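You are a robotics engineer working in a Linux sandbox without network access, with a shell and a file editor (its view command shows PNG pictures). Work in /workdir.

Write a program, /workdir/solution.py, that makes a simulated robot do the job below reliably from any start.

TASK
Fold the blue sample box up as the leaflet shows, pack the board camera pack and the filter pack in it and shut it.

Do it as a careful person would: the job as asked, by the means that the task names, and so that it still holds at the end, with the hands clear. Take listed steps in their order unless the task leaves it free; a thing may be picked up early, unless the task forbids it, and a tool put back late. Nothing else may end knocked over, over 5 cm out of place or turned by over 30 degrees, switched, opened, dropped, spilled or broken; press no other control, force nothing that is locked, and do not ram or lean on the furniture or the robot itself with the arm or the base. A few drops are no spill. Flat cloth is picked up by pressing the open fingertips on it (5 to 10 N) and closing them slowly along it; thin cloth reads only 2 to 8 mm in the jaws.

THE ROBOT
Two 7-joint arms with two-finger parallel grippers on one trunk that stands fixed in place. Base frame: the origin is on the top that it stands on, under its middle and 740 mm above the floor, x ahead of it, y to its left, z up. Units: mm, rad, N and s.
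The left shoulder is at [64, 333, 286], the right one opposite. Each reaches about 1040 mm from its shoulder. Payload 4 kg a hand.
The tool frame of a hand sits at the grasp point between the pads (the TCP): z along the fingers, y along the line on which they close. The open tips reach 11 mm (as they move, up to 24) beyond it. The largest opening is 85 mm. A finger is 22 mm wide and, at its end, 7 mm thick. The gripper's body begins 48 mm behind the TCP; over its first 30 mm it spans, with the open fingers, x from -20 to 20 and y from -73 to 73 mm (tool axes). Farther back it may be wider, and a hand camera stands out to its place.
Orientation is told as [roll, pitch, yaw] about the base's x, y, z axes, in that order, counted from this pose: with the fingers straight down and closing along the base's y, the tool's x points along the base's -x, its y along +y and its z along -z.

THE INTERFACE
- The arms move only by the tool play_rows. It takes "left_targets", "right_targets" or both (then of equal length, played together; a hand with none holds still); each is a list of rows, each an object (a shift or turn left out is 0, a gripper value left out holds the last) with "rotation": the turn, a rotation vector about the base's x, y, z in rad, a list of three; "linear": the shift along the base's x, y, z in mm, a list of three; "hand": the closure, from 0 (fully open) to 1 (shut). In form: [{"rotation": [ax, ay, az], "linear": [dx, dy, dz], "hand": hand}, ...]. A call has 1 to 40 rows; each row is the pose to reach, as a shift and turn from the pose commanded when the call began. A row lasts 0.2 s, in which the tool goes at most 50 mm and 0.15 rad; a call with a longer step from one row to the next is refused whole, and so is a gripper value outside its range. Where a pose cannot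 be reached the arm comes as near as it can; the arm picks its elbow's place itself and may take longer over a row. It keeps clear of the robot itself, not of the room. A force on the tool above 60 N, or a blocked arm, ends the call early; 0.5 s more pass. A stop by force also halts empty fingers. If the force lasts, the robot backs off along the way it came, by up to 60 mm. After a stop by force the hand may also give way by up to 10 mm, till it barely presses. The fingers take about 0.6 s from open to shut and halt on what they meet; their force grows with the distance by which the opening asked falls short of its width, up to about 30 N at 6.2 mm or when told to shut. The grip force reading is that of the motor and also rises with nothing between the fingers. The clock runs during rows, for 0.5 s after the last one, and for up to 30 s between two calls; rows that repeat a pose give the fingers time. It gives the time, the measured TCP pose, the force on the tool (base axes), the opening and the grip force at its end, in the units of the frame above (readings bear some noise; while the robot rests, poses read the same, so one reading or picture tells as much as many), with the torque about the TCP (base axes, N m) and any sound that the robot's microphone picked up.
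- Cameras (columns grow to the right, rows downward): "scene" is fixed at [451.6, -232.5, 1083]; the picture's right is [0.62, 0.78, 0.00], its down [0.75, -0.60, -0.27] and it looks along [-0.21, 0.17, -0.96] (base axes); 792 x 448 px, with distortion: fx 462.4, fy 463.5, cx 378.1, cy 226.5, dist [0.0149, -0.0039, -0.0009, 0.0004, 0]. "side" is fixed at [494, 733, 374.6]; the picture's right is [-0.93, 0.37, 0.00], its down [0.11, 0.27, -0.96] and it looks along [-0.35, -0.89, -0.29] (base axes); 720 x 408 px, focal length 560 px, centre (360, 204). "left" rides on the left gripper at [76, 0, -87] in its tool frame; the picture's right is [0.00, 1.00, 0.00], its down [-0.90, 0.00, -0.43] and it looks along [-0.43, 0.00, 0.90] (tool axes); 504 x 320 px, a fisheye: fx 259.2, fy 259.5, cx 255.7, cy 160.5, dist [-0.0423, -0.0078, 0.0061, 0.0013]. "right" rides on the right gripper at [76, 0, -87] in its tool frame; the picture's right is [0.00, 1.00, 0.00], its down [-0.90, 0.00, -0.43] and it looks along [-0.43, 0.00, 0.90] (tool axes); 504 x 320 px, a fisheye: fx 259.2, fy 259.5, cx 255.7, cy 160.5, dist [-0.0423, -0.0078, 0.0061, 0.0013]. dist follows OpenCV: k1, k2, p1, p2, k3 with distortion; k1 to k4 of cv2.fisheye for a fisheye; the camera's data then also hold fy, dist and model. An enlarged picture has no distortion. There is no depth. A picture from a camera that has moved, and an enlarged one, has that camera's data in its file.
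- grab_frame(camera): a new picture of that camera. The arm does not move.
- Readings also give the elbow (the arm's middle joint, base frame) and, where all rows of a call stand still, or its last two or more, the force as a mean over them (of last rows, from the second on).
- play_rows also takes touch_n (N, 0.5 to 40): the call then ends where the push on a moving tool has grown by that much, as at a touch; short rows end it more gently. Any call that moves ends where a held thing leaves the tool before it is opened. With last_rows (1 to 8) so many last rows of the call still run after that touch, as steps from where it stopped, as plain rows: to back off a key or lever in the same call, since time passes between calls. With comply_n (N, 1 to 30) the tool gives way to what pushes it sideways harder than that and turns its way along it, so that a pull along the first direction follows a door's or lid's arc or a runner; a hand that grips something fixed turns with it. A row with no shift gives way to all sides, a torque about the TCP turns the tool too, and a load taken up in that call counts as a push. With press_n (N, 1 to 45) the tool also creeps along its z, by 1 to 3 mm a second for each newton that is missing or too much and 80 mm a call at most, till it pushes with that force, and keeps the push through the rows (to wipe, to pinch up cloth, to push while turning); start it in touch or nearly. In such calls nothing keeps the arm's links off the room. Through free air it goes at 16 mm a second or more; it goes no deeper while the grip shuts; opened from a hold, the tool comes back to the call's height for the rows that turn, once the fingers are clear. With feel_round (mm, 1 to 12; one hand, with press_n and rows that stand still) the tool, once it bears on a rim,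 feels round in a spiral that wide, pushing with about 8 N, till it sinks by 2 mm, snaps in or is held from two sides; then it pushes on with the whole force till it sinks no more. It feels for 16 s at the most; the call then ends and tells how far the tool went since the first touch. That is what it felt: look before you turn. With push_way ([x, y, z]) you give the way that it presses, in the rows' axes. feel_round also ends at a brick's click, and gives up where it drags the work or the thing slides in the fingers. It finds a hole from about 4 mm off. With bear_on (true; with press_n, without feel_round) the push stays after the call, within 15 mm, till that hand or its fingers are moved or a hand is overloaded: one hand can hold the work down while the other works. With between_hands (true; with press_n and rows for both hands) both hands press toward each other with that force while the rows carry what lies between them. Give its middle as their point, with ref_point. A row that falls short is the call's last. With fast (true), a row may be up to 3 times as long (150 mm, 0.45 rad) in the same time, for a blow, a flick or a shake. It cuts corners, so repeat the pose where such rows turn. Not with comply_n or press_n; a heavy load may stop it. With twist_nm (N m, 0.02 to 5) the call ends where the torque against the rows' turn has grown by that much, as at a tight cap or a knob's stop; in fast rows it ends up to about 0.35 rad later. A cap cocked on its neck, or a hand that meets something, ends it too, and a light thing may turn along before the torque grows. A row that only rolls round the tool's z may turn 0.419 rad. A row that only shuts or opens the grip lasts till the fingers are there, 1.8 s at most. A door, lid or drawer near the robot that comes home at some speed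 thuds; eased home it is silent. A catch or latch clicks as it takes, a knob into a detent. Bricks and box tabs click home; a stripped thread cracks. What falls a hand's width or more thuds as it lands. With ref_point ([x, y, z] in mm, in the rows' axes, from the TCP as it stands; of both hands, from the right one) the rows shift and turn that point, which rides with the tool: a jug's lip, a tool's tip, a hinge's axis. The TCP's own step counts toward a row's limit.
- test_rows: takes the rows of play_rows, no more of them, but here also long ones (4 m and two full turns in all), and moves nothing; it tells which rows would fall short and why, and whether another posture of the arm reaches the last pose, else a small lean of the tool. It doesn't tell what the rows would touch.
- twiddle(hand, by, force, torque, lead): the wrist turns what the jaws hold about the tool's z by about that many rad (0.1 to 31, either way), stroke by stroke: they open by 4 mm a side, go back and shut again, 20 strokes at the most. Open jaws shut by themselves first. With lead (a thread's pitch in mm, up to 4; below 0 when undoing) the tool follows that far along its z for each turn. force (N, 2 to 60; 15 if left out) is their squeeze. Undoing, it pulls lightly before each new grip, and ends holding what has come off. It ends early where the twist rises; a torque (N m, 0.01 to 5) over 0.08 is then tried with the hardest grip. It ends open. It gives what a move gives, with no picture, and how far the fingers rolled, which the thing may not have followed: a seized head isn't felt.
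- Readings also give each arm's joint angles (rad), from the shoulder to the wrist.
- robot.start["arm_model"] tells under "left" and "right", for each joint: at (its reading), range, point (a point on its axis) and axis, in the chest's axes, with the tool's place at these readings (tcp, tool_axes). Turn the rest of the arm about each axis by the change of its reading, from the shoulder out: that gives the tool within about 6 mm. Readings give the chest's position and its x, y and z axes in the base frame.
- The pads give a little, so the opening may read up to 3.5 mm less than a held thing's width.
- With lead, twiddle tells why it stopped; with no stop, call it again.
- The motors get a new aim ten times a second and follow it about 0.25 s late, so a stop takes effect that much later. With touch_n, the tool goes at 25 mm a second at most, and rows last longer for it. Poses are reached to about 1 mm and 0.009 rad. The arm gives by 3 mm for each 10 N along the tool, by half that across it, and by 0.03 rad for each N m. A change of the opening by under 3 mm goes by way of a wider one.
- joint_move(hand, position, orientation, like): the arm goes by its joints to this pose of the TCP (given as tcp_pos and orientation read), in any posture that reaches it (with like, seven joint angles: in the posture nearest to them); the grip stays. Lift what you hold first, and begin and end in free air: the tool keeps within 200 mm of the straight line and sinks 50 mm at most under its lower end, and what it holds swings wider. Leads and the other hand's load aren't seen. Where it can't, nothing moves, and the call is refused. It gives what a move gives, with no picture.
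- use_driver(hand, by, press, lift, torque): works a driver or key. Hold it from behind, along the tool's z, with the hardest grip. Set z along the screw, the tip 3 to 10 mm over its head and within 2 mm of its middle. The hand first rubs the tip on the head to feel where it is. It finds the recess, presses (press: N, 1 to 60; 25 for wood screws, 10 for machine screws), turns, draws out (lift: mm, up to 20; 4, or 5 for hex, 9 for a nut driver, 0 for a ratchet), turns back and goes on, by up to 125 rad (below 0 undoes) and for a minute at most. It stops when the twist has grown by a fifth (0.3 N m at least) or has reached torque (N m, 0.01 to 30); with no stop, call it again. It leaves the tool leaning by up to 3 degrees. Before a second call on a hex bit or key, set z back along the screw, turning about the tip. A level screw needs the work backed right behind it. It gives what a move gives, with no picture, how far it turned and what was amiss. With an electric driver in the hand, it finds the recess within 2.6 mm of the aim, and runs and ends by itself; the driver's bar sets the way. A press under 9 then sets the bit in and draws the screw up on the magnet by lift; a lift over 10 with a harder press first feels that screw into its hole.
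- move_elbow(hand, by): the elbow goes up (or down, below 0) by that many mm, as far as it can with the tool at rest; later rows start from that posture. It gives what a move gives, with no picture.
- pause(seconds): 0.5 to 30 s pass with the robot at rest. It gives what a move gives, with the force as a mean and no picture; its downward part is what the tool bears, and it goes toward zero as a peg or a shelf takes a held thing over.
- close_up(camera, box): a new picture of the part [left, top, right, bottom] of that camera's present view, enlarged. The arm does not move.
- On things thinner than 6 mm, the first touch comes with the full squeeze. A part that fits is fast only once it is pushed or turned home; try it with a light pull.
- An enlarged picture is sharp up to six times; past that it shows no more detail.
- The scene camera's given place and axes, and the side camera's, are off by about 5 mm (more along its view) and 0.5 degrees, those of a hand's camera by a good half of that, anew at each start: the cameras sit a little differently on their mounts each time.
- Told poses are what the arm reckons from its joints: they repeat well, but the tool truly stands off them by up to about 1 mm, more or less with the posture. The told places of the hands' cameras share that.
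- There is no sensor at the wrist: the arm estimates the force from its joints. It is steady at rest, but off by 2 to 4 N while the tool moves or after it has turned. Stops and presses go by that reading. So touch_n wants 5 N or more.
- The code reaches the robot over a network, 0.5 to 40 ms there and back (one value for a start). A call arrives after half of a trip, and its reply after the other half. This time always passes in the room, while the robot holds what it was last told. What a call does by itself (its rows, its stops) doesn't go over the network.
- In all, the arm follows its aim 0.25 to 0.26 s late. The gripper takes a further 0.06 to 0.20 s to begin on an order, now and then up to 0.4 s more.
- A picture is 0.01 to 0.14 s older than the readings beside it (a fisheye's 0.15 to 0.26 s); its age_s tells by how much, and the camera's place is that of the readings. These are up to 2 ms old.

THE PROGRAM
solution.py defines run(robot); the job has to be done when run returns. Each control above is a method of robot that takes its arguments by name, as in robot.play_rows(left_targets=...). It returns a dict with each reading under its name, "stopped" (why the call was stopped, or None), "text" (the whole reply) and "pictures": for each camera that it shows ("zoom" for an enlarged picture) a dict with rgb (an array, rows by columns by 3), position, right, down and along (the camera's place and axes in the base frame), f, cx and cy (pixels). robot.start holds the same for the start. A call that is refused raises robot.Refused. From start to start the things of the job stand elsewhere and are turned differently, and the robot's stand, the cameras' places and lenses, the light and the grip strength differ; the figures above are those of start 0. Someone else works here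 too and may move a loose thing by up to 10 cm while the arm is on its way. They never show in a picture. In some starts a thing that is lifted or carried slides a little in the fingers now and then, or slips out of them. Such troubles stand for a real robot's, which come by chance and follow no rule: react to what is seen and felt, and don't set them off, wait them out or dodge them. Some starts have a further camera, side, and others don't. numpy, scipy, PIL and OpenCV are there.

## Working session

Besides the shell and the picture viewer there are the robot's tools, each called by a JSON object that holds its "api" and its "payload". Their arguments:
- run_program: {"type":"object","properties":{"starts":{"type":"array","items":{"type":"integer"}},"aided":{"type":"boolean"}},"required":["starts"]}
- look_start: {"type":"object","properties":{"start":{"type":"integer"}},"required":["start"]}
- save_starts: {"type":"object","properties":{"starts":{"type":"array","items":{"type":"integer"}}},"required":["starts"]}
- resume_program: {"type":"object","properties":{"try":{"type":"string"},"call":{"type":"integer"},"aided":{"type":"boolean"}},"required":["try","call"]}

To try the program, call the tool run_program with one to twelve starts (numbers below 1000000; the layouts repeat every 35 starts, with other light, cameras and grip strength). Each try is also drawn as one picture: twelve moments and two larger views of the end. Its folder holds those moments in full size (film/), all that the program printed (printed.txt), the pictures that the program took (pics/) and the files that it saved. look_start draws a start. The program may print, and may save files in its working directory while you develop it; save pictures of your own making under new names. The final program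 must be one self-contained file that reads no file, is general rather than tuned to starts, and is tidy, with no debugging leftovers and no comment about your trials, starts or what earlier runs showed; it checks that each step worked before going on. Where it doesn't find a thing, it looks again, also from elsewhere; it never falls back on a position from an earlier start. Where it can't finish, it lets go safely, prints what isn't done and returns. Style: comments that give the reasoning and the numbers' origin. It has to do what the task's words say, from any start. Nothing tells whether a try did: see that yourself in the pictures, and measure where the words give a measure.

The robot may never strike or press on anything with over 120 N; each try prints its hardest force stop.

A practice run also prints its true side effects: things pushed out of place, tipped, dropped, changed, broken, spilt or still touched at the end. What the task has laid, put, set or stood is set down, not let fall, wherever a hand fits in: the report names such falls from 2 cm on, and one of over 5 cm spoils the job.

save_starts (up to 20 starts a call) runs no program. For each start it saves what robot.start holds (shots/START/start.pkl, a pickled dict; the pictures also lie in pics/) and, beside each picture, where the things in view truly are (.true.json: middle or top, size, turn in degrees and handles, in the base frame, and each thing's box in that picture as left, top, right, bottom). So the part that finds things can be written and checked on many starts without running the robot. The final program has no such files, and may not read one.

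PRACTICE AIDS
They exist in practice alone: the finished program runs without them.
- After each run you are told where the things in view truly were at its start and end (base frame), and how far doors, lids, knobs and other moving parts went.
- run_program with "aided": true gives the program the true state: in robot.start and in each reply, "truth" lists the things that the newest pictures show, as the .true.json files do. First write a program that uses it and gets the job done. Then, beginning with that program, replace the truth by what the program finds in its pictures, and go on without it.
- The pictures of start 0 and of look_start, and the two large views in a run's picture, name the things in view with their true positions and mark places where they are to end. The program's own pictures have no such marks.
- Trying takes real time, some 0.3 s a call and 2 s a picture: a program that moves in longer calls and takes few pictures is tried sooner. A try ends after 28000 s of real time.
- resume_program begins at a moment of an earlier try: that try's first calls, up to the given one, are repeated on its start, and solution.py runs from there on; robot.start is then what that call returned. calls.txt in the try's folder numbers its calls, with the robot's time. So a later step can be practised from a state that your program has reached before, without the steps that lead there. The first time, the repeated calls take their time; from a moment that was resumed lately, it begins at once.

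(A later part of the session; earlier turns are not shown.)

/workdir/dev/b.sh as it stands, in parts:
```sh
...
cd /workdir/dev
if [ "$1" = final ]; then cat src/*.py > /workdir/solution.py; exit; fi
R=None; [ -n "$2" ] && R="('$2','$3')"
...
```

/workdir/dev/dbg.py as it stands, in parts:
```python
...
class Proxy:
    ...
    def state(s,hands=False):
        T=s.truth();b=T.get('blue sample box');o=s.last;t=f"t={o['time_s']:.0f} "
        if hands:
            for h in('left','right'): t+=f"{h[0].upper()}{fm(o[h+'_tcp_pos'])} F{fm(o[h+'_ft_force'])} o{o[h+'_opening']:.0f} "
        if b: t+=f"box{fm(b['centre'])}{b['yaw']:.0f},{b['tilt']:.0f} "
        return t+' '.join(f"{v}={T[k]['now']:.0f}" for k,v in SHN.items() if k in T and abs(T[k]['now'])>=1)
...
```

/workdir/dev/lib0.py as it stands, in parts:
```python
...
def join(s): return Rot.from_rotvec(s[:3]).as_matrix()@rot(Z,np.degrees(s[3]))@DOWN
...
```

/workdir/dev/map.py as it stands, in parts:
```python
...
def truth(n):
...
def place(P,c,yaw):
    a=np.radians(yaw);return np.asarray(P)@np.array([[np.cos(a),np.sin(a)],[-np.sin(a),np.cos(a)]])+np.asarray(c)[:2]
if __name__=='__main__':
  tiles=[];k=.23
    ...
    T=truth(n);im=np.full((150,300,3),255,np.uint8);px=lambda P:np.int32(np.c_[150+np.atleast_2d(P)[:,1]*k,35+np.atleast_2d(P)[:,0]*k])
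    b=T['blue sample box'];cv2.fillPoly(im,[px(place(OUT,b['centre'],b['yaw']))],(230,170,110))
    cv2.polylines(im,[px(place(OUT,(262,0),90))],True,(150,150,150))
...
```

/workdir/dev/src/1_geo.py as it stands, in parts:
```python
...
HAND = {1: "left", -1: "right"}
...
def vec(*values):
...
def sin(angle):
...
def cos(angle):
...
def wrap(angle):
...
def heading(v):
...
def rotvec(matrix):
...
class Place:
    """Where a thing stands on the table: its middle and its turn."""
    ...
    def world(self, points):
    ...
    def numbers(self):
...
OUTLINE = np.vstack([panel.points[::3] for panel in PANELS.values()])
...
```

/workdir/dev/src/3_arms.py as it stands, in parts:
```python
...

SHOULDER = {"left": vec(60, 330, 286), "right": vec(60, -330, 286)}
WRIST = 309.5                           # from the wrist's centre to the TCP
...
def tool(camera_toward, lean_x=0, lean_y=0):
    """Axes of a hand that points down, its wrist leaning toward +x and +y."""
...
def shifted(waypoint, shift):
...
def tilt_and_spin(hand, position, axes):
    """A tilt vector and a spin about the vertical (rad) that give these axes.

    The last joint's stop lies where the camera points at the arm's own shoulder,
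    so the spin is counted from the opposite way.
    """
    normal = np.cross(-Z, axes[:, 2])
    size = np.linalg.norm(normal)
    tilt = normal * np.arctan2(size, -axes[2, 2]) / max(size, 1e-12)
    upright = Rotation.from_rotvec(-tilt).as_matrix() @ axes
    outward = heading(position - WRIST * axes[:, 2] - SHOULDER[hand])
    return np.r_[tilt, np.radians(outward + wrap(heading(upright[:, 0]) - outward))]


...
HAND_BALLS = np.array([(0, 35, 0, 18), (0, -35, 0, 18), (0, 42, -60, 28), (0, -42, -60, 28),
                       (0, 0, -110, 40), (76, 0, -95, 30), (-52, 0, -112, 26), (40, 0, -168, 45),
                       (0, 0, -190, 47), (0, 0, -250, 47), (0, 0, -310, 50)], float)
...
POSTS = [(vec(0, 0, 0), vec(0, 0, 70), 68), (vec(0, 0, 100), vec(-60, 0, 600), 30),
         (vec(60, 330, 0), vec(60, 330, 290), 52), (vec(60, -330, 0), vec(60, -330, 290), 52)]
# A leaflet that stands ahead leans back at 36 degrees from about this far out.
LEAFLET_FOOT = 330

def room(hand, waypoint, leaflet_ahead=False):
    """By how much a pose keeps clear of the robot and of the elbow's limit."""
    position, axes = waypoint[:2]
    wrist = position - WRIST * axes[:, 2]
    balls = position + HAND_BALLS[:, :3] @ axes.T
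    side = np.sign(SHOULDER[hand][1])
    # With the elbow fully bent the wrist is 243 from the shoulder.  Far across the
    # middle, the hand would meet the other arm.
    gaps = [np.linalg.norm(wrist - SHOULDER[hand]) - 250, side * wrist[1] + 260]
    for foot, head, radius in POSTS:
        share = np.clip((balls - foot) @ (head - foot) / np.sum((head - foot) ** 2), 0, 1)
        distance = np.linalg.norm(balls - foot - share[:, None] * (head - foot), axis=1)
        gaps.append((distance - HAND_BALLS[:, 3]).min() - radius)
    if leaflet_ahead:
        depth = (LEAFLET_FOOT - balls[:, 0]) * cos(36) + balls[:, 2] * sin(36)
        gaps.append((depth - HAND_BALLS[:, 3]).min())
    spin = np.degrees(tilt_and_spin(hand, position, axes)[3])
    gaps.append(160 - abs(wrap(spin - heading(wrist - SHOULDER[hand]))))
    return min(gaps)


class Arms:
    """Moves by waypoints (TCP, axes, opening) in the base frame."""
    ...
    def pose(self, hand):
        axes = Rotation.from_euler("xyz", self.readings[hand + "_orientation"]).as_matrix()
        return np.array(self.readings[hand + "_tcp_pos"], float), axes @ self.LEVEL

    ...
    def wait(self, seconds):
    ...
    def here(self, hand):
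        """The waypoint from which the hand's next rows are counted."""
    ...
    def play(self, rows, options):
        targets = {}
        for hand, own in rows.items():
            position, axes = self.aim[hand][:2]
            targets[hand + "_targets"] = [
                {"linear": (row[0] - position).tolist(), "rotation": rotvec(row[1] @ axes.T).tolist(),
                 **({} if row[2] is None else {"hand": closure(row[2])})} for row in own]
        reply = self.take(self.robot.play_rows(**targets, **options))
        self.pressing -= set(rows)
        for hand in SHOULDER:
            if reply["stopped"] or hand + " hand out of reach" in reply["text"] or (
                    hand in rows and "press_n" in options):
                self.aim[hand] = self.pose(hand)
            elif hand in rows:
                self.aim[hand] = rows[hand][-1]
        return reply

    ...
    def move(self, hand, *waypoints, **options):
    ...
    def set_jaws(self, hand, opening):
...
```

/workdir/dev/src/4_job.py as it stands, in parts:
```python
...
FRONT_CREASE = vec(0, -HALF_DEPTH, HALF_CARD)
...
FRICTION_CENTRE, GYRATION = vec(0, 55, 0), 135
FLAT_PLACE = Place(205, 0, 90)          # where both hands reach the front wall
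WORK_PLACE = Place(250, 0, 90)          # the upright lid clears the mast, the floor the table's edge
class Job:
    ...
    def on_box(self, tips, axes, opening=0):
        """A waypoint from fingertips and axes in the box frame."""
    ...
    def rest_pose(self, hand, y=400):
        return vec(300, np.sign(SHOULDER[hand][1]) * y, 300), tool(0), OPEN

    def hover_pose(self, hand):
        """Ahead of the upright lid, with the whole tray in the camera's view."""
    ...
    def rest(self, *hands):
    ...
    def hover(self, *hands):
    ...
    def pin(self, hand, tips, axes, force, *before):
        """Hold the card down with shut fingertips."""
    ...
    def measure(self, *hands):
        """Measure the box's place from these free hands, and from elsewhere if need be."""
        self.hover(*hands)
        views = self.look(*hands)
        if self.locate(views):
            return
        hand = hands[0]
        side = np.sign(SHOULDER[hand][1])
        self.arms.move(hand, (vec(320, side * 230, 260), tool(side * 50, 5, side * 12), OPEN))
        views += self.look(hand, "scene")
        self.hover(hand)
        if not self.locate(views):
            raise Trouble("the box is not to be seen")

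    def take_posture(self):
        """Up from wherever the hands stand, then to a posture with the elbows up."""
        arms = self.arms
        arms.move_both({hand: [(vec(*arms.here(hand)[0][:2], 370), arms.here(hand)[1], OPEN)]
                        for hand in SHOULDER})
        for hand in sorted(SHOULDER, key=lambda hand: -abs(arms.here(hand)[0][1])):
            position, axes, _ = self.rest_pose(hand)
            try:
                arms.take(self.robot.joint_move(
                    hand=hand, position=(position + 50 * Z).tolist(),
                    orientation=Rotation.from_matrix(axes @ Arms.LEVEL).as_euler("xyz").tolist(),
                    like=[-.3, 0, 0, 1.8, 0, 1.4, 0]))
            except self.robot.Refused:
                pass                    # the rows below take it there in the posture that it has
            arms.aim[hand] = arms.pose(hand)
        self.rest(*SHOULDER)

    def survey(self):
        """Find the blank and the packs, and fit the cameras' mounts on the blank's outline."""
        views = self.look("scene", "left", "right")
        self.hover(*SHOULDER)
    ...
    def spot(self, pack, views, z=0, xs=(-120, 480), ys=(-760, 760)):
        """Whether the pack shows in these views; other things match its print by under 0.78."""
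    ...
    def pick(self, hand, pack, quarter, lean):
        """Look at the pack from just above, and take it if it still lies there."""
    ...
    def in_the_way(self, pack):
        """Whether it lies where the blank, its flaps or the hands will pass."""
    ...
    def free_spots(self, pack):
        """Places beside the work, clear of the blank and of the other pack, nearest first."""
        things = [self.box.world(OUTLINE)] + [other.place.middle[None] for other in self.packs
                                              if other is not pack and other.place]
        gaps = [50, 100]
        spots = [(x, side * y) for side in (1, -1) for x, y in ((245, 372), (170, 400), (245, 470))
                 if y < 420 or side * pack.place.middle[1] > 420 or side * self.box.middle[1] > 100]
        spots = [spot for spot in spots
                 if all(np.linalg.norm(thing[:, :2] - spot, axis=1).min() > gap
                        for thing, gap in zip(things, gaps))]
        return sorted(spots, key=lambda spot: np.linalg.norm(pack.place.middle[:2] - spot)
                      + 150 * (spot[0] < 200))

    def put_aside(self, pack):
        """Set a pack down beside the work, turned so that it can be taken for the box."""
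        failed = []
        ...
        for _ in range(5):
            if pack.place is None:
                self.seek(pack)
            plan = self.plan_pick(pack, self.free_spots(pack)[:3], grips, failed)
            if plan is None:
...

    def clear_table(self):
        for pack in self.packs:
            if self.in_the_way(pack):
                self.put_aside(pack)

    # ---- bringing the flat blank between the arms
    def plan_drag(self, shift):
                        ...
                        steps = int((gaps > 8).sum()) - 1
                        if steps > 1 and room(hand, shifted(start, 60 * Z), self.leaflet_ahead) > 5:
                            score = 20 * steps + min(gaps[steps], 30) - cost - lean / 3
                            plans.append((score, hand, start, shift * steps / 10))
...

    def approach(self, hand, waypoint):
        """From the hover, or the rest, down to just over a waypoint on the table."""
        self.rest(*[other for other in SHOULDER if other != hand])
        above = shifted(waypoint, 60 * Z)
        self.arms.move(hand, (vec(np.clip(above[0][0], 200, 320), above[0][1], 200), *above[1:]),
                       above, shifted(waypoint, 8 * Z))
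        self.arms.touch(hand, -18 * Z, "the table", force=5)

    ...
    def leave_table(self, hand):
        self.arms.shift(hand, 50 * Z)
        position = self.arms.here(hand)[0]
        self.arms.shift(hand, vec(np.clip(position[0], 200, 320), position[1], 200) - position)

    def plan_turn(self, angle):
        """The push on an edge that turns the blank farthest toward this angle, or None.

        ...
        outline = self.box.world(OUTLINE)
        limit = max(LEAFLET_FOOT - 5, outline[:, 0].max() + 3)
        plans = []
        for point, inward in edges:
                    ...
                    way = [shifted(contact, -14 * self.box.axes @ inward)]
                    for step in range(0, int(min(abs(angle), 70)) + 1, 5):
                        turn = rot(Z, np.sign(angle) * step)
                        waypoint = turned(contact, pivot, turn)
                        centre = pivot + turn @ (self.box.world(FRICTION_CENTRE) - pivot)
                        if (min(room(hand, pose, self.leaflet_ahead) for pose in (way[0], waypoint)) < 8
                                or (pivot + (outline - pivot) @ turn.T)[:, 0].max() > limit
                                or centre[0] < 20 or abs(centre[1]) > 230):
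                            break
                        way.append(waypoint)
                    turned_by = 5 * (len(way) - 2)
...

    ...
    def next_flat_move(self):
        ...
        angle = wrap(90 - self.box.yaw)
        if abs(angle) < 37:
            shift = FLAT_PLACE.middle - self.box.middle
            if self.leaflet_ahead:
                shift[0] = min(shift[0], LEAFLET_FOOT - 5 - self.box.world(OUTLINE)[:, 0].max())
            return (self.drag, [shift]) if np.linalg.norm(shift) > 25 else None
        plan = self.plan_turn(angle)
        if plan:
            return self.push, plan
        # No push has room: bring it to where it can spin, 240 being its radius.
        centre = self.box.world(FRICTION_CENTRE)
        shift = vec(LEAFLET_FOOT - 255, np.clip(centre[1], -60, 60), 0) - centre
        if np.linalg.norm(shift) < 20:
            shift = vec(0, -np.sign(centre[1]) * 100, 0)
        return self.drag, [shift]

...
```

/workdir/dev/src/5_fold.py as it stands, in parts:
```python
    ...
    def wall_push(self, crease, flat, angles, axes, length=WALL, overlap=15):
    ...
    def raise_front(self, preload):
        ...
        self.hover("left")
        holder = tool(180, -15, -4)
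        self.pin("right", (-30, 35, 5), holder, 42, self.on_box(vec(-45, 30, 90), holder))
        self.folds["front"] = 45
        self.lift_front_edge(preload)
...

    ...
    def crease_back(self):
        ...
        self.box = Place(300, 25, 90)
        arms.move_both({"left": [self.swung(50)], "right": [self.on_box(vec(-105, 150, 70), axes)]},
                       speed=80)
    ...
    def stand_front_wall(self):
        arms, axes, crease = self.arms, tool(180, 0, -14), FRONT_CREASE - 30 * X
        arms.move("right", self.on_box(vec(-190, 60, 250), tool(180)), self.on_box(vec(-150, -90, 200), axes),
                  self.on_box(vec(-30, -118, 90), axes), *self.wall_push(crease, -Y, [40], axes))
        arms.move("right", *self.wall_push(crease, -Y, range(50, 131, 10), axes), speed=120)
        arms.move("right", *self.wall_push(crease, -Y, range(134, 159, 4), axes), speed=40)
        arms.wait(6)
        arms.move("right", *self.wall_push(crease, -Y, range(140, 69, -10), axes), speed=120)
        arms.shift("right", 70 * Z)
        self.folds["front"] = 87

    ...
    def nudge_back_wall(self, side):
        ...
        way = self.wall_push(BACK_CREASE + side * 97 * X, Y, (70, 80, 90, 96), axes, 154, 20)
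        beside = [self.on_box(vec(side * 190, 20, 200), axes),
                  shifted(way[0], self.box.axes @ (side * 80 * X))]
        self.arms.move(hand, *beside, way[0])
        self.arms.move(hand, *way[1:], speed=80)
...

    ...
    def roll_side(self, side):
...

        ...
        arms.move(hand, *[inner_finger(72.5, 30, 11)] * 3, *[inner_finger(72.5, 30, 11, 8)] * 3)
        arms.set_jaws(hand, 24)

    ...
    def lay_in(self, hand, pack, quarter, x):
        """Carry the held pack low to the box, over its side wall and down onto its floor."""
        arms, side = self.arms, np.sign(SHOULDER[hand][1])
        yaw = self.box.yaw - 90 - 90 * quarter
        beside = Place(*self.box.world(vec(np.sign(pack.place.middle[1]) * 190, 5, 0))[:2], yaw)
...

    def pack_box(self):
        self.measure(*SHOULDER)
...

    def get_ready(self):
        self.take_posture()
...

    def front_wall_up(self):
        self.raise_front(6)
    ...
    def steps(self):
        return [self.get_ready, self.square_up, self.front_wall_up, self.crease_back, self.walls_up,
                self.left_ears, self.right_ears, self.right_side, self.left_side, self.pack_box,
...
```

```bash
cd /workdir/dev; cat > mock.py <<'E'
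import glob,sys,pickle,traceback,collections
for f in sorted(glob.glob('src/*.py')):
    if f.endswith('5_fold.py'): continue
src=''.join(open(f).read() for f in sorted(glob.glob('src/*.py')));open('/tmp/sol.py','w').write(src);exec(compile(src,'/tmp/sol.py','exec'))
from map import truth
np.set_printoptions(precision=0,suppress=True,linewidth=200)
class Mock:
    class Refused(Exception): pass
    def __init__(s,n):
        s.start=pickle.load(open(f'/workdir/shots/{n}/start.pkl','rb'));s.P={h:(np.array(s.start[h+'_tcp_pos']),Arms.LEVEL.copy()) for h in SHOULDER};s.t=0;s.n=0;s.worst={};s.o={'left':85,'right':85};s.hh={}
    def rep(s,text='',stopped=None):
        s.n+=1;o={'text':text,'stopped':stopped,'time_s':s.t}
        for h,(p,R) in s.P.items(): o[h+'_tcp_pos']=p;o[h+'_orientation']=Rotation.from_matrix(R@Arms.LEVEL).as_euler('xyz');o[h+'_opening']=85;o[h+'_ft_force']=[0,0,0]
        return o
    def pause(s,seconds): s.t+=seconds;return s.rep()
    def joint_move(s,hand,position,orientation,like): s.P[hand]=(np.array(position),Rotation.from_euler('xyz',orientation).as_matrix()@Arms.LEVEL);return s.rep()
    def play_rows(s,**k):
        st=[x for x in traceback.extract_stack() if x.filename=='/tmp/sol.py' and x.name not in('play','move','move_both','shift','touch','set_jaws','grasp','press','pin','let_go','hover','rest','rise')];w=st[-1].name if st else '?'
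        rows={h:k[h+'_targets'] for h in SHOULDER if h+'_targets' in k};P0=dict(s.P);N=len(next(iter(rows.values())));assert N<=40
        early='touch_n' in k and not(w in('pick',) or (w=='lay_in'))
        for i in range(N):
            for h in rows:
                r=rows[h][i];f=.5 if early else 1;new=(P0[h][0]+f*np.array(r['linear']),Rotation.from_rotvec(r['rotation']).as_matrix()@P0[h][1])
                assert np.linalg.norm(new[0]-s.P[h][0])<=50 and np.linalg.norm(rotvec(new[1]@s.P[h][1].T))<=.15,(w,h)
                s.P[h]=new;p,R=new;wr=p-WRIST*R[:,2];B=p+HAND_BALLS[:,:3]@R.T
                g={'wd':np.linalg.norm(wr-SHOULDER[h])-250,'leaf':((334-B[:,0])*cos(36)+B[:,2]*sin(36)-HAND_BALLS[:,3])[2:].min(),'spin':175-abs(wrap(np.degrees(tilt_and_spin(h,p,R)[3])-heading(wr-SHOULDER[h])))}
                for nm,(foot,head,rad) in zip(('mast','mast','base','base'),POSTS):
                    sh=np.clip((B-foot)@(head-foot)/np.sum((head-foot)**2),0,1);g[nm]=min(g.get(nm,999),(np.linalg.norm(B-foot-sh[:,None]*(head-foot),axis=1)-HAND_BALLS[:,3]).min()-rad)
                Bs=[p+HAND_BALLS[:,:3]@R.T for p,R in s.P.values()];g['HH']=(np.linalg.norm(Bs[0][:,None]-Bs[1][None],axis=2)-HAND_BALLS[:,3][:,None]-HAND_BALLS[:,3]).min()
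                for a,v in g.items():
                    if v<8 and v<s.worst.get((w,h[0],a),99): s.worst[w,h[0],a]=v
        s.t+=.2*N+.5
        return s.rep('stopped in row 1: as much as was asked\nheard: click, click','touch') if early else s.rep()
def grasp(self,hand,least,most,what): self.set_jaws(hand,0);self.holds[hand]=least
Arms.grasp=grasp;Job.look=lambda s,*c:[];rng=np.random.default_rng(0)
def go(n,full,noise=0):
    T=truth(n);m=Mock(n);j=Job(m);b=T['blue sample box'];log=[];where={}
    off=lambda:rng.normal(0,noise,3)*vec(1,1,.2)
    for p in j.packs: where[p.name]=Place(*(vec(*T[p.name]['centre'][:2],T[p.name]['yaw'])))
    def survey():
        j.box=Place(*(vec(*b['centre'][:2],b['yaw'])+off()));j.leaflet_ahead=j.box.yaw<0
        for p in j.packs: p.place=where[p.name]
    def loc(*a,**k):
        if not j.folds and noise: j.box=Place(*(j.box.numbers()+off()*.15))
        return True
    j.survey=survey;j.locate=loc;j.spot=lambda *a:True
    for nm in('drag','push','pick'):
        def w(*a,old=getattr(j,nm),nm=nm):
            r=old(*a);log.append(f'{nm}{j.box.numbers()}' if nm!='pick' else f'pick({a[0][0]},{a[1].name[0]},q{a[2]},{a[3]},{a[1].place.middle[:2]})');return r
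        setattr(j,nm,w)
    try:
        for st in j.steps():
            if full or st.__name__ in('get_ready','square_up','front_wall_up','pack_box'):
                if st.__name__=='pack_box' and not full: j.box=WORK_PLACE;j.arms.holds={};m.P={h:j.hover_pose(h)[:2] for h in SHOULDER};j.arms.aim=dict(m.P)
                st()
    except Trouble as e: log.append('TROUBLE '+str(e))
    W={k:round(v) for k,v in m.worst.items() if (k[2]!='leaf' or j.leaflet_ahead) and (full or v<0)}
    print(n,f'n{m.n} t{m.t:.0f}',' '.join(log),' '.join(f'{a}/{h}/{k}={v}' for (a,h,k),v in W.items()))
if __name__=='__main__':
    for n in eval(sys.argv[1]): go(n,sys.argv[2]=='full',float(sys.argv[3]) if len(sys.argv)>3 else 0)
E
time python3 mock.py "[33]" full; time python3 mock.py "range(35)" part
```

```text
33 n279 t528 pick(r,f,q2,30,[ 191. -206.]) drag[ 23.  43. -72.] push[106.  59. -27.] drag[ 50.  11. -27.] push[ 99. 119.  38.] drag[109.  17.  38.] push[182. 160.  88.] drag[205.   0.  88.] pick(l,b,q0,20,[224. 469.]) pick(r,f,q1,40,[ 170. -400.]) pick(r,f,q1,30,[ 245. -372.]) pick(r,f,q1,30,[ 245. -372.]) pick(r,f,q1,30,[ 245. -372.]) pick(r,f,q1,30,[ 245. -372.]) pick(r,f,q1,30,[ 245. -372.]) TROUBLE the filter pack could not be packed raise_front/r/wd=3 raise_front/l/leaf=-13 crease_back/r/spin=6 crease_back/l/spin=-4 stand_back_wall/r/spin=-4 stand_front_wall/r/leaf=-39 hold_front/l/HH=-2 fold_ear/r/leaf=-9 fold_ear/l/leaf=-9 nudge_back_wall/l/wd=-20 nudge_back_wall/l/spin=3 slide_pack/l/leaf=4
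0 n69 t107 pick(l,f,q0,40,[ 93. 232.]) drag[205.   0.  96.] pick(r,b,q0,20,[ 215. -410.]) pick(l,f,q0,20,[245. 372.]) 
1 n77 t132 pick(l,f,q0,20,[288.  59.]) drag[213. -42.  82.] drag[205.   0.  82.] pick(r,b,q2,20,[ 184. -546.]) pick(l,f,q0,20,[245. 372.]) raise_front/r/wd=-1
2 n148 t239 pick(r,f,q2,20,[ 107. -147.]) push[  13.  115. -160.] push[ 52.  21. 145.] push[ 133. -135.   90.] drag[205.   0.  90.] pick(l,b,q2,20,[130. 540.]) pick(r,f,q1,30,[ 245. -372.]) pick(r,f,q1,30,[ 245. -372.]) pick(r,f,q1,30,[ 245. -372.]) pick(r,f,q1,30,[ 245. -372.]) pick(r,f,q1,30,[ 245. -372.]) pick(r,f,q1,30,[ 245. -372.]) TROUBLE the filter pack could not be packed raise_front/l/leaf=-11
3 n69 t106 pick(l,f,q0,20,[290. 231.]) drag[205.   0. 108.] pick(r,b,q2,20,[ 253. -407.]) pick(l,f,q0,20,[245. 372.]) 
4 n80 t118 pick(r,b,q0,20,[ 287. -353.]) pick(l,f,q0,30,[280. 334.]) drag[205.   0.  61.] pick(r,b,q0,20,[ 245. -372.]) pick(l,f,q0,20,[245. 372.]) 
5 n72 t103 pick(r,b,q2,30,[ 181. -289.]) pick(l,f,q0,40,[180. 337.]) pick(r,b,q2,20,[ 245. -372.]) pick(l,f,q0,20,[245. 372.]) 
6 n80 t119 pick(r,b,q0,40,[ 175. -230.]) pick(l,f,q0,30,[216. 314.]) drag[205.   0. 113.] pick(r,b,q0,20,[ 245. -372.]) pick(l,f,q0,20,[245. 372.]) take_posture/l/spin=-3
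7 n69 t114 pick(l,f,q0,30,[151. 235.]) drag[205.   0.  77.] pick(r,b,q2,20,[ 159. -620.]) pick(l,f,q0,20,[245. 372.]) raise_front/r/wd=-3
8 n80 t119 pick(r,b,q0,20,[ 267. -218.]) drag[205.   0.  62.] pick(r,b,q0,20,[ 245. -372.]) pick(l,f,q1,40,[159. 387.]) pick(l,f,q0,20,[245. 372.]) raise_front/r/wd=0
9 n69 t104 pick(l,f,q0,20,[268. 149.]) drag[209.  -6.  93.] pick(r,b,q2,20,[ 205. -430.]) pick(l,f,q0,20,[245. 372.]) 
10 n69 t112 pick(l,f,q2,30,[101. 206.]) drag[205.   0.  84.] pick(r,b,q0,20,[ 307. -521.]) pick(l,f,q2,20,[245. 372.]) 
11 n69 t106 pick(l,f,q2,30,[195. 237.]) drag[205.   0.  89.] pick(r,b,q2,20,[ 278. -364.]) pick(l,f,q2,20,[245. 372.]) 
12 n80 t118 pick(l,f,q2,40,[183. 307.]) drag[205.   0.  63.] pick(r,b,q0,30,[ 201. -406.]) pick(r,b,q0,20,[ 245. -372.]) pick(l,f,q2,20,[245. 372.]) raise_front/r/wd=-1
13 n80 t128 pick(l,f,q2,20,[208. 199.]) drag[205.   0.  85.] pick(r,b,q0,30,[  60. -530.]) pick(r,b,q0,20,[ 245. -470.]) pick(l,f,q2,20,[245. 372.]) 
14 n69 t111 pick(l,f,q3,40,[165. 350.]) drag[205.   0.  97.] pick(r,b,q0,20,[ 309. -397.]) pick(l,f,q2,20,[245. 372.]) take_posture/r/spin=-2
15 n80 t116 pick(l,f,q2,40,[125. 147.]) drag[205.   0.  73.] pick(r,b,q2,30,[ 155. -405.]) pick(r,b,q2,20,[ 245. -372.]) pick(l,f,q2,20,[245. 372.]) raise_front/r/wd=-3
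16 n80 t118 pick(l,f,q2,30,[230. 314.]) drag[205.   0. 110.] pick(r,b,q0,30,[ 189. -387.]) pick(r,b,q0,20,[ 245. -372.]) pick(l,f,q2,20,[245. 372.]) 
17 n69 t99 pick(l,f,q0,30,[228. 278.]) drag[205.   0.  90.] pick(r,b,q2,20,[ 224. -381.]) pick(l,f,q0,20,[245. 372.]) 
18 n69 t109 pick(r,b,q0,20,[ 183. -192.]) drag[205.   0.  89.] pick(r,b,q0,20,[ 245. -372.]) pick(l,f,q0,20,[275. 378.]) 
19 n80 t120 pick(r,b,q0,30,[ 193. -241.]) pick(l,f,q1,30,[154. 256.]) drag[205.   0.  58.] pick(r,b,q0,20,[ 245. -372.]) pick(l,f,q0,20,[245. 372.]) take_posture/l/spin=-2
20 n80 t122 pick(r,b,q1,40,[ 133. -228.]) pick(l,f,q0,40,[157. 261.]) drag[205.   0.  76.] pick(r,b,q2,20,[ 245. -372.]) pick(l,f,q0,20,[245. 372.]) raise_front/r/wd=-3
21 n69 t103 pick(l,f,q2,30,[102. 195.]) drag[205.   0.  55.] pick(r,b,q2,20,[ 265. -359.]) pick(l,f,q2,20,[245. 372.]) 
22 n80 t117 pick(r,b,q0,30,[ 236. -310.]) pick(l,f,q0,20,[239. 217.]) drag[205.   0.  55.] pick(r,b,q0,20,[ 245. -372.]) pick(l,f,q0,20,[245. 372.]) 
23 n165 t273 pick(l,b,q0,20,[134. 143.]) push[  80. -206. -113.] drag[  26.  -45. -113.] push[ 108.  -67. -158.] drag[  54.   -9. -158.] push[  96. -112.  142.] drag[109. -17. 142.] push[ 182. -160.   92.] drag[205.   0.  92.] pick(l,b,q1,40,[245. 372.]) pick(l,b,q1,40,[245. 372.]) pick(l,b,q1,40,[245. 372.]) pick(l,b,q1,40,[245. 372.]) pick(l,b,q1,40,[245. 372.]) pick(l,b,q1,40,[245. 372.]) TROUBLE the board camera pack could not be packed raise_front/l/leaf=-9
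24 n69 t105 pick(l,f,q0,20,[184. 201.]) drag[205.   0. 121.] pick(r,b,q0,20,[ 230. -406.]) pick(l,f,q0,20,[245. 372.]) lift_front_edge/l/spin=-4 raise_front/l/spin=-5
25 n70 t116 pick(l,f,q0,20,[289.  92.]) drag[205.   0. 123.] pick(r,b,q0,20,[ 193. -599.]) pick(l,f,q0,20,[245. 372.]) lift_front_edge/l/spin=-5 raise_front/l/spin=-5
26 n149 t237 pick(l,b,q1,40,[ 61. 193.]) drag[  21.  -49. -102.] push[  -0.  -77. -152.] push[  51. -175.  148.] drag[104. -13. 148.] push[ 193. -165.   93.] drag[205.   0.  93.] pick(l,b,q0,30,[170. 400.]) pick(l,b,q0,30,[170. 400.]) pick(l,b,q0,30,[170. 400.]) pick(l,b,q0,30,[170. 400.]) pick(l,b,q0,30,[170. 400.]) pick(l,b,q0,30,[170. 400.]) TROUBLE the board camera pack could not be packed raise_front/l/leaf=-8
27 n69 t110 pick(l,f,q1,40,[ 74. 195.]) drag[205.   0. 104.] pick(r,b,q0,20,[ 258. -422.]) pick(l,f,q0,20,[245. 372.]) 
28 n69 t104 pick(l,f,q2,30,[191. 235.]) drag[205.   0.  74.] pick(r,b,q0,20,[ 234. -480.]) pick(l,f,q2,20,[245. 372.]) take_posture/r/spin=-4 raise_front/r/wd=-3
29 n80 t114 pick(r,b,q0,40,[  84. -229.]) pick(l,f,q0,30,[206. 298.]) drag[205.   0. 102.] pick(r,b,q0,20,[ 245. -372.]) pick(l,f,q0,20,[245. 372.]) 
30 n4 t2 TROUBLE the filter pack could not be put aside 
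31 n164 t285 pick(l,f,q0,20,[  -3. -113.]) push[ 16. 190. -52.] drag[ 32.  26. -52.] push[ 60. -98.  18.] push[ 120. -125.   53.] push[ 77. -75.  88.] drag[205.   0.  88.] pick(l,b,q2,20,[157. 450.]) pick(l,f,q1,30,[245. 372.]) pick(l,f,q1,30,[245. 372.]) pick(l,f,q1,30,[245. 372.]) pick(l,f,q1,30,[245. 372.]) pick(l,f,q1,30,[245. 372.]) pick(l,f,q1,30,[245. 372.]) TROUBLE the filter pack could not be packed approach/r/base=-31 approach/l/mast=-8 leave_table/l/base=-51 raise_front/l/leaf=-13
32 n80 t122 pick(r,b,q2,40,[ 208. -333.]) pick(l,f,q2,20,[ 81. 159.]) drag[205.   0. 104.] pick(r,b,q2,20,[ 245. -372.]) pick(l,f,q2,20,[245. 372.]) 
33 n172 t286 pick(r,f,q2,30,[ 191. -206.]) drag[ 23.  43. -72.] push[106.  59. -27.] drag[ 50.  11. -27.] push[ 99. 119.  38.] drag[109.  17.  38.] push[182. 160.  88.] drag[205.   0.  88.] pick(l,b,q0,20,[224. 469.]) pick(r,f,q1,40,[ 170. -400.]) pick(r,f,q1,30,[ 245. -372.]) pick(r,f,q1,30,[ 245. -372.]) pick(r,f,q1,30,[ 245. -372.]) pick(r,f,q1,30,[ 245. -372.]) pick(r,f,q1,30,[ 245. -372.]) TROUBLE the filter pack could not be packed raise_front/l/leaf=-13
34 n80 t121 pick(r,b,q2,30,[ 123. -179.]) drag[205.   0.  67.] pick(r,b,q2,20,[ 245. -372.]) pick(l,f,q2,30,[180. 387.]) pick(l,f,q2,20,[245. 372.]) raise_front/r/spin=-4 raise_front/r/wd=-2
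real	0m9.185s
user	0m9.246s
sys	0m0.085s

real	1m3.503s
user	1m3.313s
sys	0m0.260s
```

```bash
cd /workdir/dev; cat > ed.py <<'E'
def sub(f,*pairs):
    p=f'/workdir/dev/src/{f}.py';s=open(p).read()
    for a,b in zip(pairs[::2],pairs[1::2]):
        assert s.count(a)==1,(s.count(a),a);s=s.replace(a,b)
    open(p,'w').write(s)
E
python3 - <<'E'
from ed import sub
sub('3_arms','''    so the spin is counted from the opposite way.
''','''    so the spin is counted from the opposite way.  The folding poses come close to
    that stop from the arm's outer side, so the count runs 20 degrees farther there.
''',
'''    outward = heading(position - WRIST * axes[:, 2] - SHOULDER[hand])
''','''    outward = heading(position - WRIST * axes[:, 2] - SHOULDER[hand]) + 20 * SIDE[hand]
''',
'SHOULDER = {','SIDE = {"left": 1, "right": -1}\nSHOULDER = {',
'LEAFLET_FOOT = 330','LEAFLET_FOOT = 340',
'''    side = np.sign(SHOULDER[hand][1])
''','','side * wrist[1] + 260','SIDE[hand] * wrist[1] + 260',
'gaps.append(160 - abs','gaps.append(168 - abs')
s=open('src/4_job.py').read().replace('np.sign(SHOULDER[hand][1])','SIDE[hand]');open('src/4_job.py','w').write(s)
sub('4_job','FLAT_PLACE = Place(205, 0, 90) ','FLAT_PLACE = Place(210, 0, 90) ',
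'''        return sorted(spots, key=lambda spot: np.linalg.norm(pack.place.middle[:2] - spot)
                      + 150 * (spot[0] < 200))
''','''        spots.sort(key=lambda spot: np.linalg.norm(pack.place.middle[:2] - spot) + 150 * (spot[0] < 200))
        # If only the far hand can take it, that hand brings it to where the near one can.
        return spots[:3] + [(270, np.sign(pack.place.middle[1]) * 235)]
''','self.free_spots(pack)[:3]','self.free_spots(pack)',
'''            if self.in_the_way(pack):
                self.put_aside(pack)
''','''            for _ in range(3):
                if self.in_the_way(pack):
                    self.put_aside(pack)
''',
'''                        if steps > 1 and room(hand, shifted(start, 60 * Z), self.leaflet_ahead) > 5:
''','''                        if steps > 1 and all(self.can_enter(hand, shifted(start, share * shift))
                                             for share in (0, steps / 10)):
''',
'''    def approach(self, hand, waypoint):
        """From the hover, or the rest, down to just over a waypoint on the table."""
        self.rest(*[other for other in SHOULDER if other != hand])
        above = shifted(waypoint, 60 * Z)
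        self.arms.move(hand, (vec(np.clip(above[0][0], 200, 320), above[0][1], 200), *above[1:]),
                       above, shifted(waypoint, 8 * Z))
''','''    def entry(self, waypoint):
        """The way from the free room ahead of the robot down to 50 over a waypoint on the table."""
        above = shifted(waypoint, 50 * Z)
        outside = vec(np.clip(above[0][0], 220, 320), above[0][1], 200)
        return [shifted(above, share * (outside - above[0])) for share in np.linspace(1, 0, 5)]

    def can_enter(self, hand, waypoint):
        return all(room(hand, pose, self.leaflet_ahead) > 5 for pose in self.entry(waypoint))

    def approach(self, hand, waypoint):
        self.rest(HAND[-SIDE[hand]])
        self.arms.move(hand, *self.entry(waypoint), shifted(waypoint, 8 * Z))
''',
'''        self.arms.shift(hand, 50 * Z)
        position = self.arms.here(hand)[0]
        self.arms.shift(hand, vec(np.clip(position[0], 200, 320), position[1], 200) - position)
''','''        self.arms.move(hand, *self.entry(self.arms.here(hand))[::-1])
''',
'''        limit = max(LEAFLET_FOOT - 5, outline[:, 0].max() + 3)
''','''        limit = max(LEAFLET_FOOT - 10, outline[:, 0].max() + 3) if self.leaflet_ahead else np.inf
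''',
'''                    for step in range(0, int(min(abs(angle), 70)) + 1, 5):
''','''                    if not self.can_enter(hand, way[0]):
                        continue
                    for step in range(0, int(min(abs(angle), 70)) + 1, 5):
''',
'''                        if (min(room(hand, pose, self.leaflet_ahead) for pose in (way[0], waypoint)) < 8
                                or (pivot + (outline - pivot) @ turn.T)[:, 0].max() > limit
                                or centre[0] < 20 or abs(centre[1]) > 230):
                            break
''','''                        swept = pivot + (outline - pivot) @ turn.T
                        if (room(hand, waypoint, self.leaflet_ahead) < 8
                                or not self.can_enter(hand, waypoint) or swept[:, 0].max() > limit
                                or centre[0] < 20 or abs(centre[1]) > 230
                                or any(np.linalg.norm(swept - pack.place.middle, axis=1).min() < 50
                                       for pack in self.packs if pack.place)):
                            break
''',
'''        if abs(angle) < 37:
            shift = FLAT_PLACE.middle - self.box.middle
            if self.leaflet_ahead:
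                shift[0] = min(shift[0], LEAFLET_FOOT - 5 - self.box.world(OUTLINE)[:, 0].max())
            return (self.drag, [shift]) if np.linalg.norm(shift) > 25 else None
        plan = self.plan_turn(angle)
''','''        shift = FLAT_PLACE.middle - self.box.middle
        if self.leaflet_ahead:
            shift[0] = min(shift[0], LEAFLET_FOOT - 28 - self.box.world(OUTLINE)[:, 0].max())
        if abs(angle) < 21:
            return (self.drag, [shift]) if np.linalg.norm(shift) > 22 else None
        plan = self.plan_turn(angle)
''',
'''        centre = self.box.world(FRICTION_CENTRE)
        shift = vec(LEAFLET_FOOT - 255, np.clip(centre[1], -60, 60), 0) - centre
''','''        centre = self.box.world(FRICTION_CENTRE)
        if self.leaflet_ahead:
            shift = vec(LEAFLET_FOOT - 265, np.clip(centre[1], -60, 60), 0) - centre
''')
sub('5_fold','''        holder = tool(180, -15, -4)
        self.pin("right", (-30, 35, 5), holder, 42, self.on_box(vec(-45, 30, 90), holder))
''','''        holder = tool(180, -12, -10)
        self.pin("right", (-32, 28, 5), holder, 42, self.on_box(vec(-50, 15, 90), holder))
''',
'''        arms, axes, crease = self.arms, tool(180, 0, -14), FRONT_CREASE - 30 * X
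        arms.move("right", self.on_box(vec(-190, 60, 250), tool(180)), self.on_box(vec(-150, -90, 200), axes),
                  self.on_box(vec(-30, -118, 90), axes), *self.wall_push(crease, -Y, [40], axes))
        arms.move("right", *self.wall_push(crease, -Y, range(50, 131, 10), axes), speed=120)
        arms.move("right", *self.wall_push(crease, -Y, range(134, 159, 4), axes), speed=40)
        arms.wait(6)
        arms.move("right", *self.wall_push(crease, -Y, range(140, 69, -10), axes), speed=120)
        arms.shift("right", 70 * Z)
''','''        arms = self.arms

        def push(angles):
            """The wrist keeps back from the leaflet at first, and from the lid at the end."""
            return [self.wall_push(FRONT_CREASE - 30 * X, -Y, [angle],
                                   tool(180, 0, np.interp(angle, (50, 120), (8, -14))))[0]
                    for angle in angles]

        start = push([40])[0]
        arms.move("right", self.on_box(vec(-190, 60, 250), tool(180)),
                  self.on_box(vec(-150, -90, 200), tool(180)), shifted(start, 60 * Z), start)
        arms.move("right", *push(range(50, 131, 10)), speed=120)
        arms.move("right", *push(range(134, 159, 4)), speed=40)
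        arms.wait(6)
        way = push(range(140, 69, -10))
        arms.move("right", *way, shifted(way[-1], 70 * Z), speed=120)
        self.hover("right")
''',
'''        beside = [self.on_box(vec(side * 190, 20, 200), axes),
                  shifted(way[0], self.box.axes @ (side * 80 * X))]
''','''        beside = [self.on_box(vec(side * 185, 20, 215), axes),
                  shifted(way[0], self.box.axes @ vec(side * 50, 0, 60))]
''',
'''        arms, side = self.arms, np.sign(SHOULDER[hand][1])
        yaw =''','''        arms = self.arms
        yaw =''')
E
sed -i 's/g={.wd.:np.linalg.norm(wr-SHOULDER\[h\])-250/g={"wd":np.linalg.norm(wr-SHOULDER[h])-250/' mock.py
python3 mock.py "[33]" full;python3 mock.py "range(35)" part | sed -E 's/\. +/ /g; s/\.\]/]/g; s/\[ +/[/g; s/pick\(.,.,q.,20,\[-?245 -?372\]\)/P/g'
```

```text
33 n293 t595 pick(r,f,q2,30,[ 191. -206.]) push[ 70. 193. -52.] drag[ 32.  27. -52.] push[110.  78.  -2.] drag[73.  5. -2.] push[ 77. 116.  58.] drag[122.  31.  58.] push[150. 125.  88.] drag[194.   0.  88.] pick(l,b,q0,20,[224. 469.]) pick(r,f,q1,40,[ 170. -400.]) pick(r,f,q2,20,[ 245. -372.]) lift_front_edge/l/HH=6 raise_front/l/leaf=-4 raise_front/l/HH=3 crease_back/r/spin=6 crease_back/l/spin=-4 stand_back_wall/r/spin=-4 stand_front_wall/r/leaf=-6 fold_ear/r/leaf=-9 fold_ear/l/leaf=-9 nudge_back_wall/l/spin=3 slide_pack/l/leaf=4 pick/r/leaf=7 hold_side/r/leaf=2 carry/r/leaf=-11 hold_side/l/leaf=-11 wings/r/leaf=-11 carry/l/leaf=-11 shut/l/leaf=-11 press_rim/l/wd=2
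0 n68 t107 pick(l,f,q0,40,[93 232]) drag[210 0 96] pick(r,b,q0,20,[215 -410]) P 
1 n75 t131 pick(l,f,q0,20,[288 59]) drag[217 -41 82] drag[210 0 82] pick(r,b,q2,20,[184 -546]) P 
2 n89 t155 pick(r,f,q2,20,[107 -147]) push[13 115 -160] push[52 21 145] push[133 -135 90] drag[197 0 90] pick(l,b,q2,20,[130 540]) P raise_front/l/leaf=-5
3 n68 t105 pick(l,f,q0,20,[290 231]) drag[210 0 108] pick(r,b,q2,20,[253 -407]) P 
4 n86 t131 pick(r,b,q0,20,[287 -353]) pick(l,f,q0,30,[280 334]) push[159 68 81] drag[210 0 81] P P 
5 n86 t134 pick(r,b,q2,30,[181 -289]) pick(l,f,q0,40,[180 337]) push[253 -25 91] drag[210 0 91] P P 
6 n86 t130 pick(r,b,q0,40,[175 -230]) pick(l,f,q0,30,[216 314]) push[164 55 93] drag[210 0 93] P P take_posture/l/spin=-3
7 n68 t114 pick(l,f,q0,30,[151 235]) drag[210 0 77] pick(r,b,q2,20,[159 -620]) P 
8 n86 t140 pick(r,b,q0,20,[267 -218]) push[219 53 87] drag[210 0 87] P pick(l,f,q1,40,[159 387]) P 
9 n68 t103 pick(l,f,q0,20,[268 149]) drag[212 -3 93] pick(r,b,q2,20,[205 -430]) P 
10 n68 t112 pick(l,f,q2,30,[101 206]) drag[210 0 84] pick(r,b,q0,20,[307 -521]) P 
11 n68 t105 pick(l,f,q2,30,[195 237]) drag[210 0 89] pick(r,b,q2,20,[278 -364]) P 
12 n86 t135 pick(l,f,q2,40,[183 307]) push[201 -64 88] drag[210 0 88] pick(r,b,q0,30,[201 -406]) P P 
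13 n79 t128 pick(l,f,q2,20,[208 199]) drag[210 0 85] pick(r,b,q0,30,[60 -530]) pick(r,b,q0,20,[245 -470]) P 
14 n68 t111 pick(l,f,q3,40,[165 350]) drag[210 0 97] pick(r,b,q0,20,[309 -397]) P take_posture/r/spin=-2
15 n79 t122 pick(l,f,q2,40,[125 147]) drag[210 0 73] pick(r,b,q2,30,[155 -405]) P P 
16 n79 t117 pick(l,f,q2,30,[230 314]) drag[210 0 110] pick(r,b,q0,30,[189 -387]) P P 
17 n68 t99 pick(l,f,q0,30,[228 278]) drag[210 0 90] pick(r,b,q2,20,[224 -381]) P 
18 n68 t108 pick(r,b,q0,20,[183 -192]) drag[210 0 89] P pick(l,f,q0,20,[275 378]) 
19 n86 t135 pick(r,b,q0,30,[193 -241]) pick(l,f,q1,30,[154 256]) push[125 62 83] drag[210 0 83] P P take_posture/l/spin=-2
20 n79 t129 pick(r,b,q1,40,[133 -228]) pick(l,f,q0,40,[157 261]) drag[210 0 76] P P 
21 n75 t117 pick(l,f,q2,30,[102 195]) push[171 -45 90] drag[210 0 90] pick(r,b,q2,20,[265 -359]) P 
22 n86 t131 pick(r,b,q0,30,[236 -310]) pick(l,f,q0,20,[239 217]) push[151 -16 90] drag[210 0 90] P P 
23 n117 t214 pick(l,b,q0,20,[134 143]) drag[20 -57 -93] push[0 -91 -148] push[58 -175 157] drag[96 -10 157] push[74 -91 112] drag[126 -39 112] push[140 -104 92] drag[194 0 92] P pick(r,f,q2,20,[241 -419]) raise_front/l/leaf=-1
24 n75 t120 pick(l,f,q0,20,[184 201]) push[221 -136 96] drag[210 0 96] pick(r,b,q0,20,[230 -406]) P approach/l/wd=-3
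25 n83 t150 pick(l,f,q0,20,[289 92]) push[223 -225 93] drag[213 -55 93] drag[210 0 93] pick(r,b,q0,20,[193 -599]) P 
26 n121 t204 pick(l,b,q1,30,[61 193]) drag[21 -49 -102] push[114 -60 -152] drag[49 -11 -152] push[100 -119 143] drag[108 -16 143] push[179 -125 103] drag[180 -0 103] P pick(r,f,q3,30,[206 -406]) P 
27 n68 t110 pick(l,f,q1,40,[74 195]) drag[210 0 104] pick(r,b,q0,20,[258 -422]) P 
28 n68 t111 pick(l,f,q2,30,[191 235]) drag[210 0 74] pick(r,b,q0,20,[234 -480]) P take_posture/r/spin=-4
29 n79 t114 pick(r,b,q0,40,[84 -229]) pick(l,f,q0,30,[206 298]) drag[210 0 102] P P 
30 n104 t173 pick(r,f,q0,10,[55 127]) pick(l,f,q0,20,[270 235]) drag[210 0 113] push[247 -11 93] drag[210 0 93] pick(r,b,q2,40,[190 -424]) pick(r,b,q2,20,[245 -470]) P 
31 n110 t206 pick(l,f,q0,20,[-3 -113]) drag[23 43 -72] push[114 64 -22] push[82 71 -2] push[97 145 38] drag[109 17 38] push[80 77 73] drag[175 0 73] pick(l,b,q2,20,[157 450]) P 
32 n79 t122 pick(r,b,q2,40,[208 -333]) pick(l,f,q2,20,[81 159]) drag[210 0 104] P P 
33 n128 t231 pick(r,f,q2,30,[191 -206]) push[70 193 -52] drag[32 27 -52] push[110 78 -2] drag[73 5 -2] push[77 116 58] drag[122 31 58] push[150 125 88] drag[194 0 88] pick(l,b,q0,20,[224 469]) pick(r,f,q1,40,[170 -400]) P raise_front/l/leaf=-4
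34 n86 t138 pick(r,b,q2,30,[123 -179]) push[274 89 87] drag[210 0 87] P pick(l,f,q2,30,[180 387]) P approach/l/mast=-1
```

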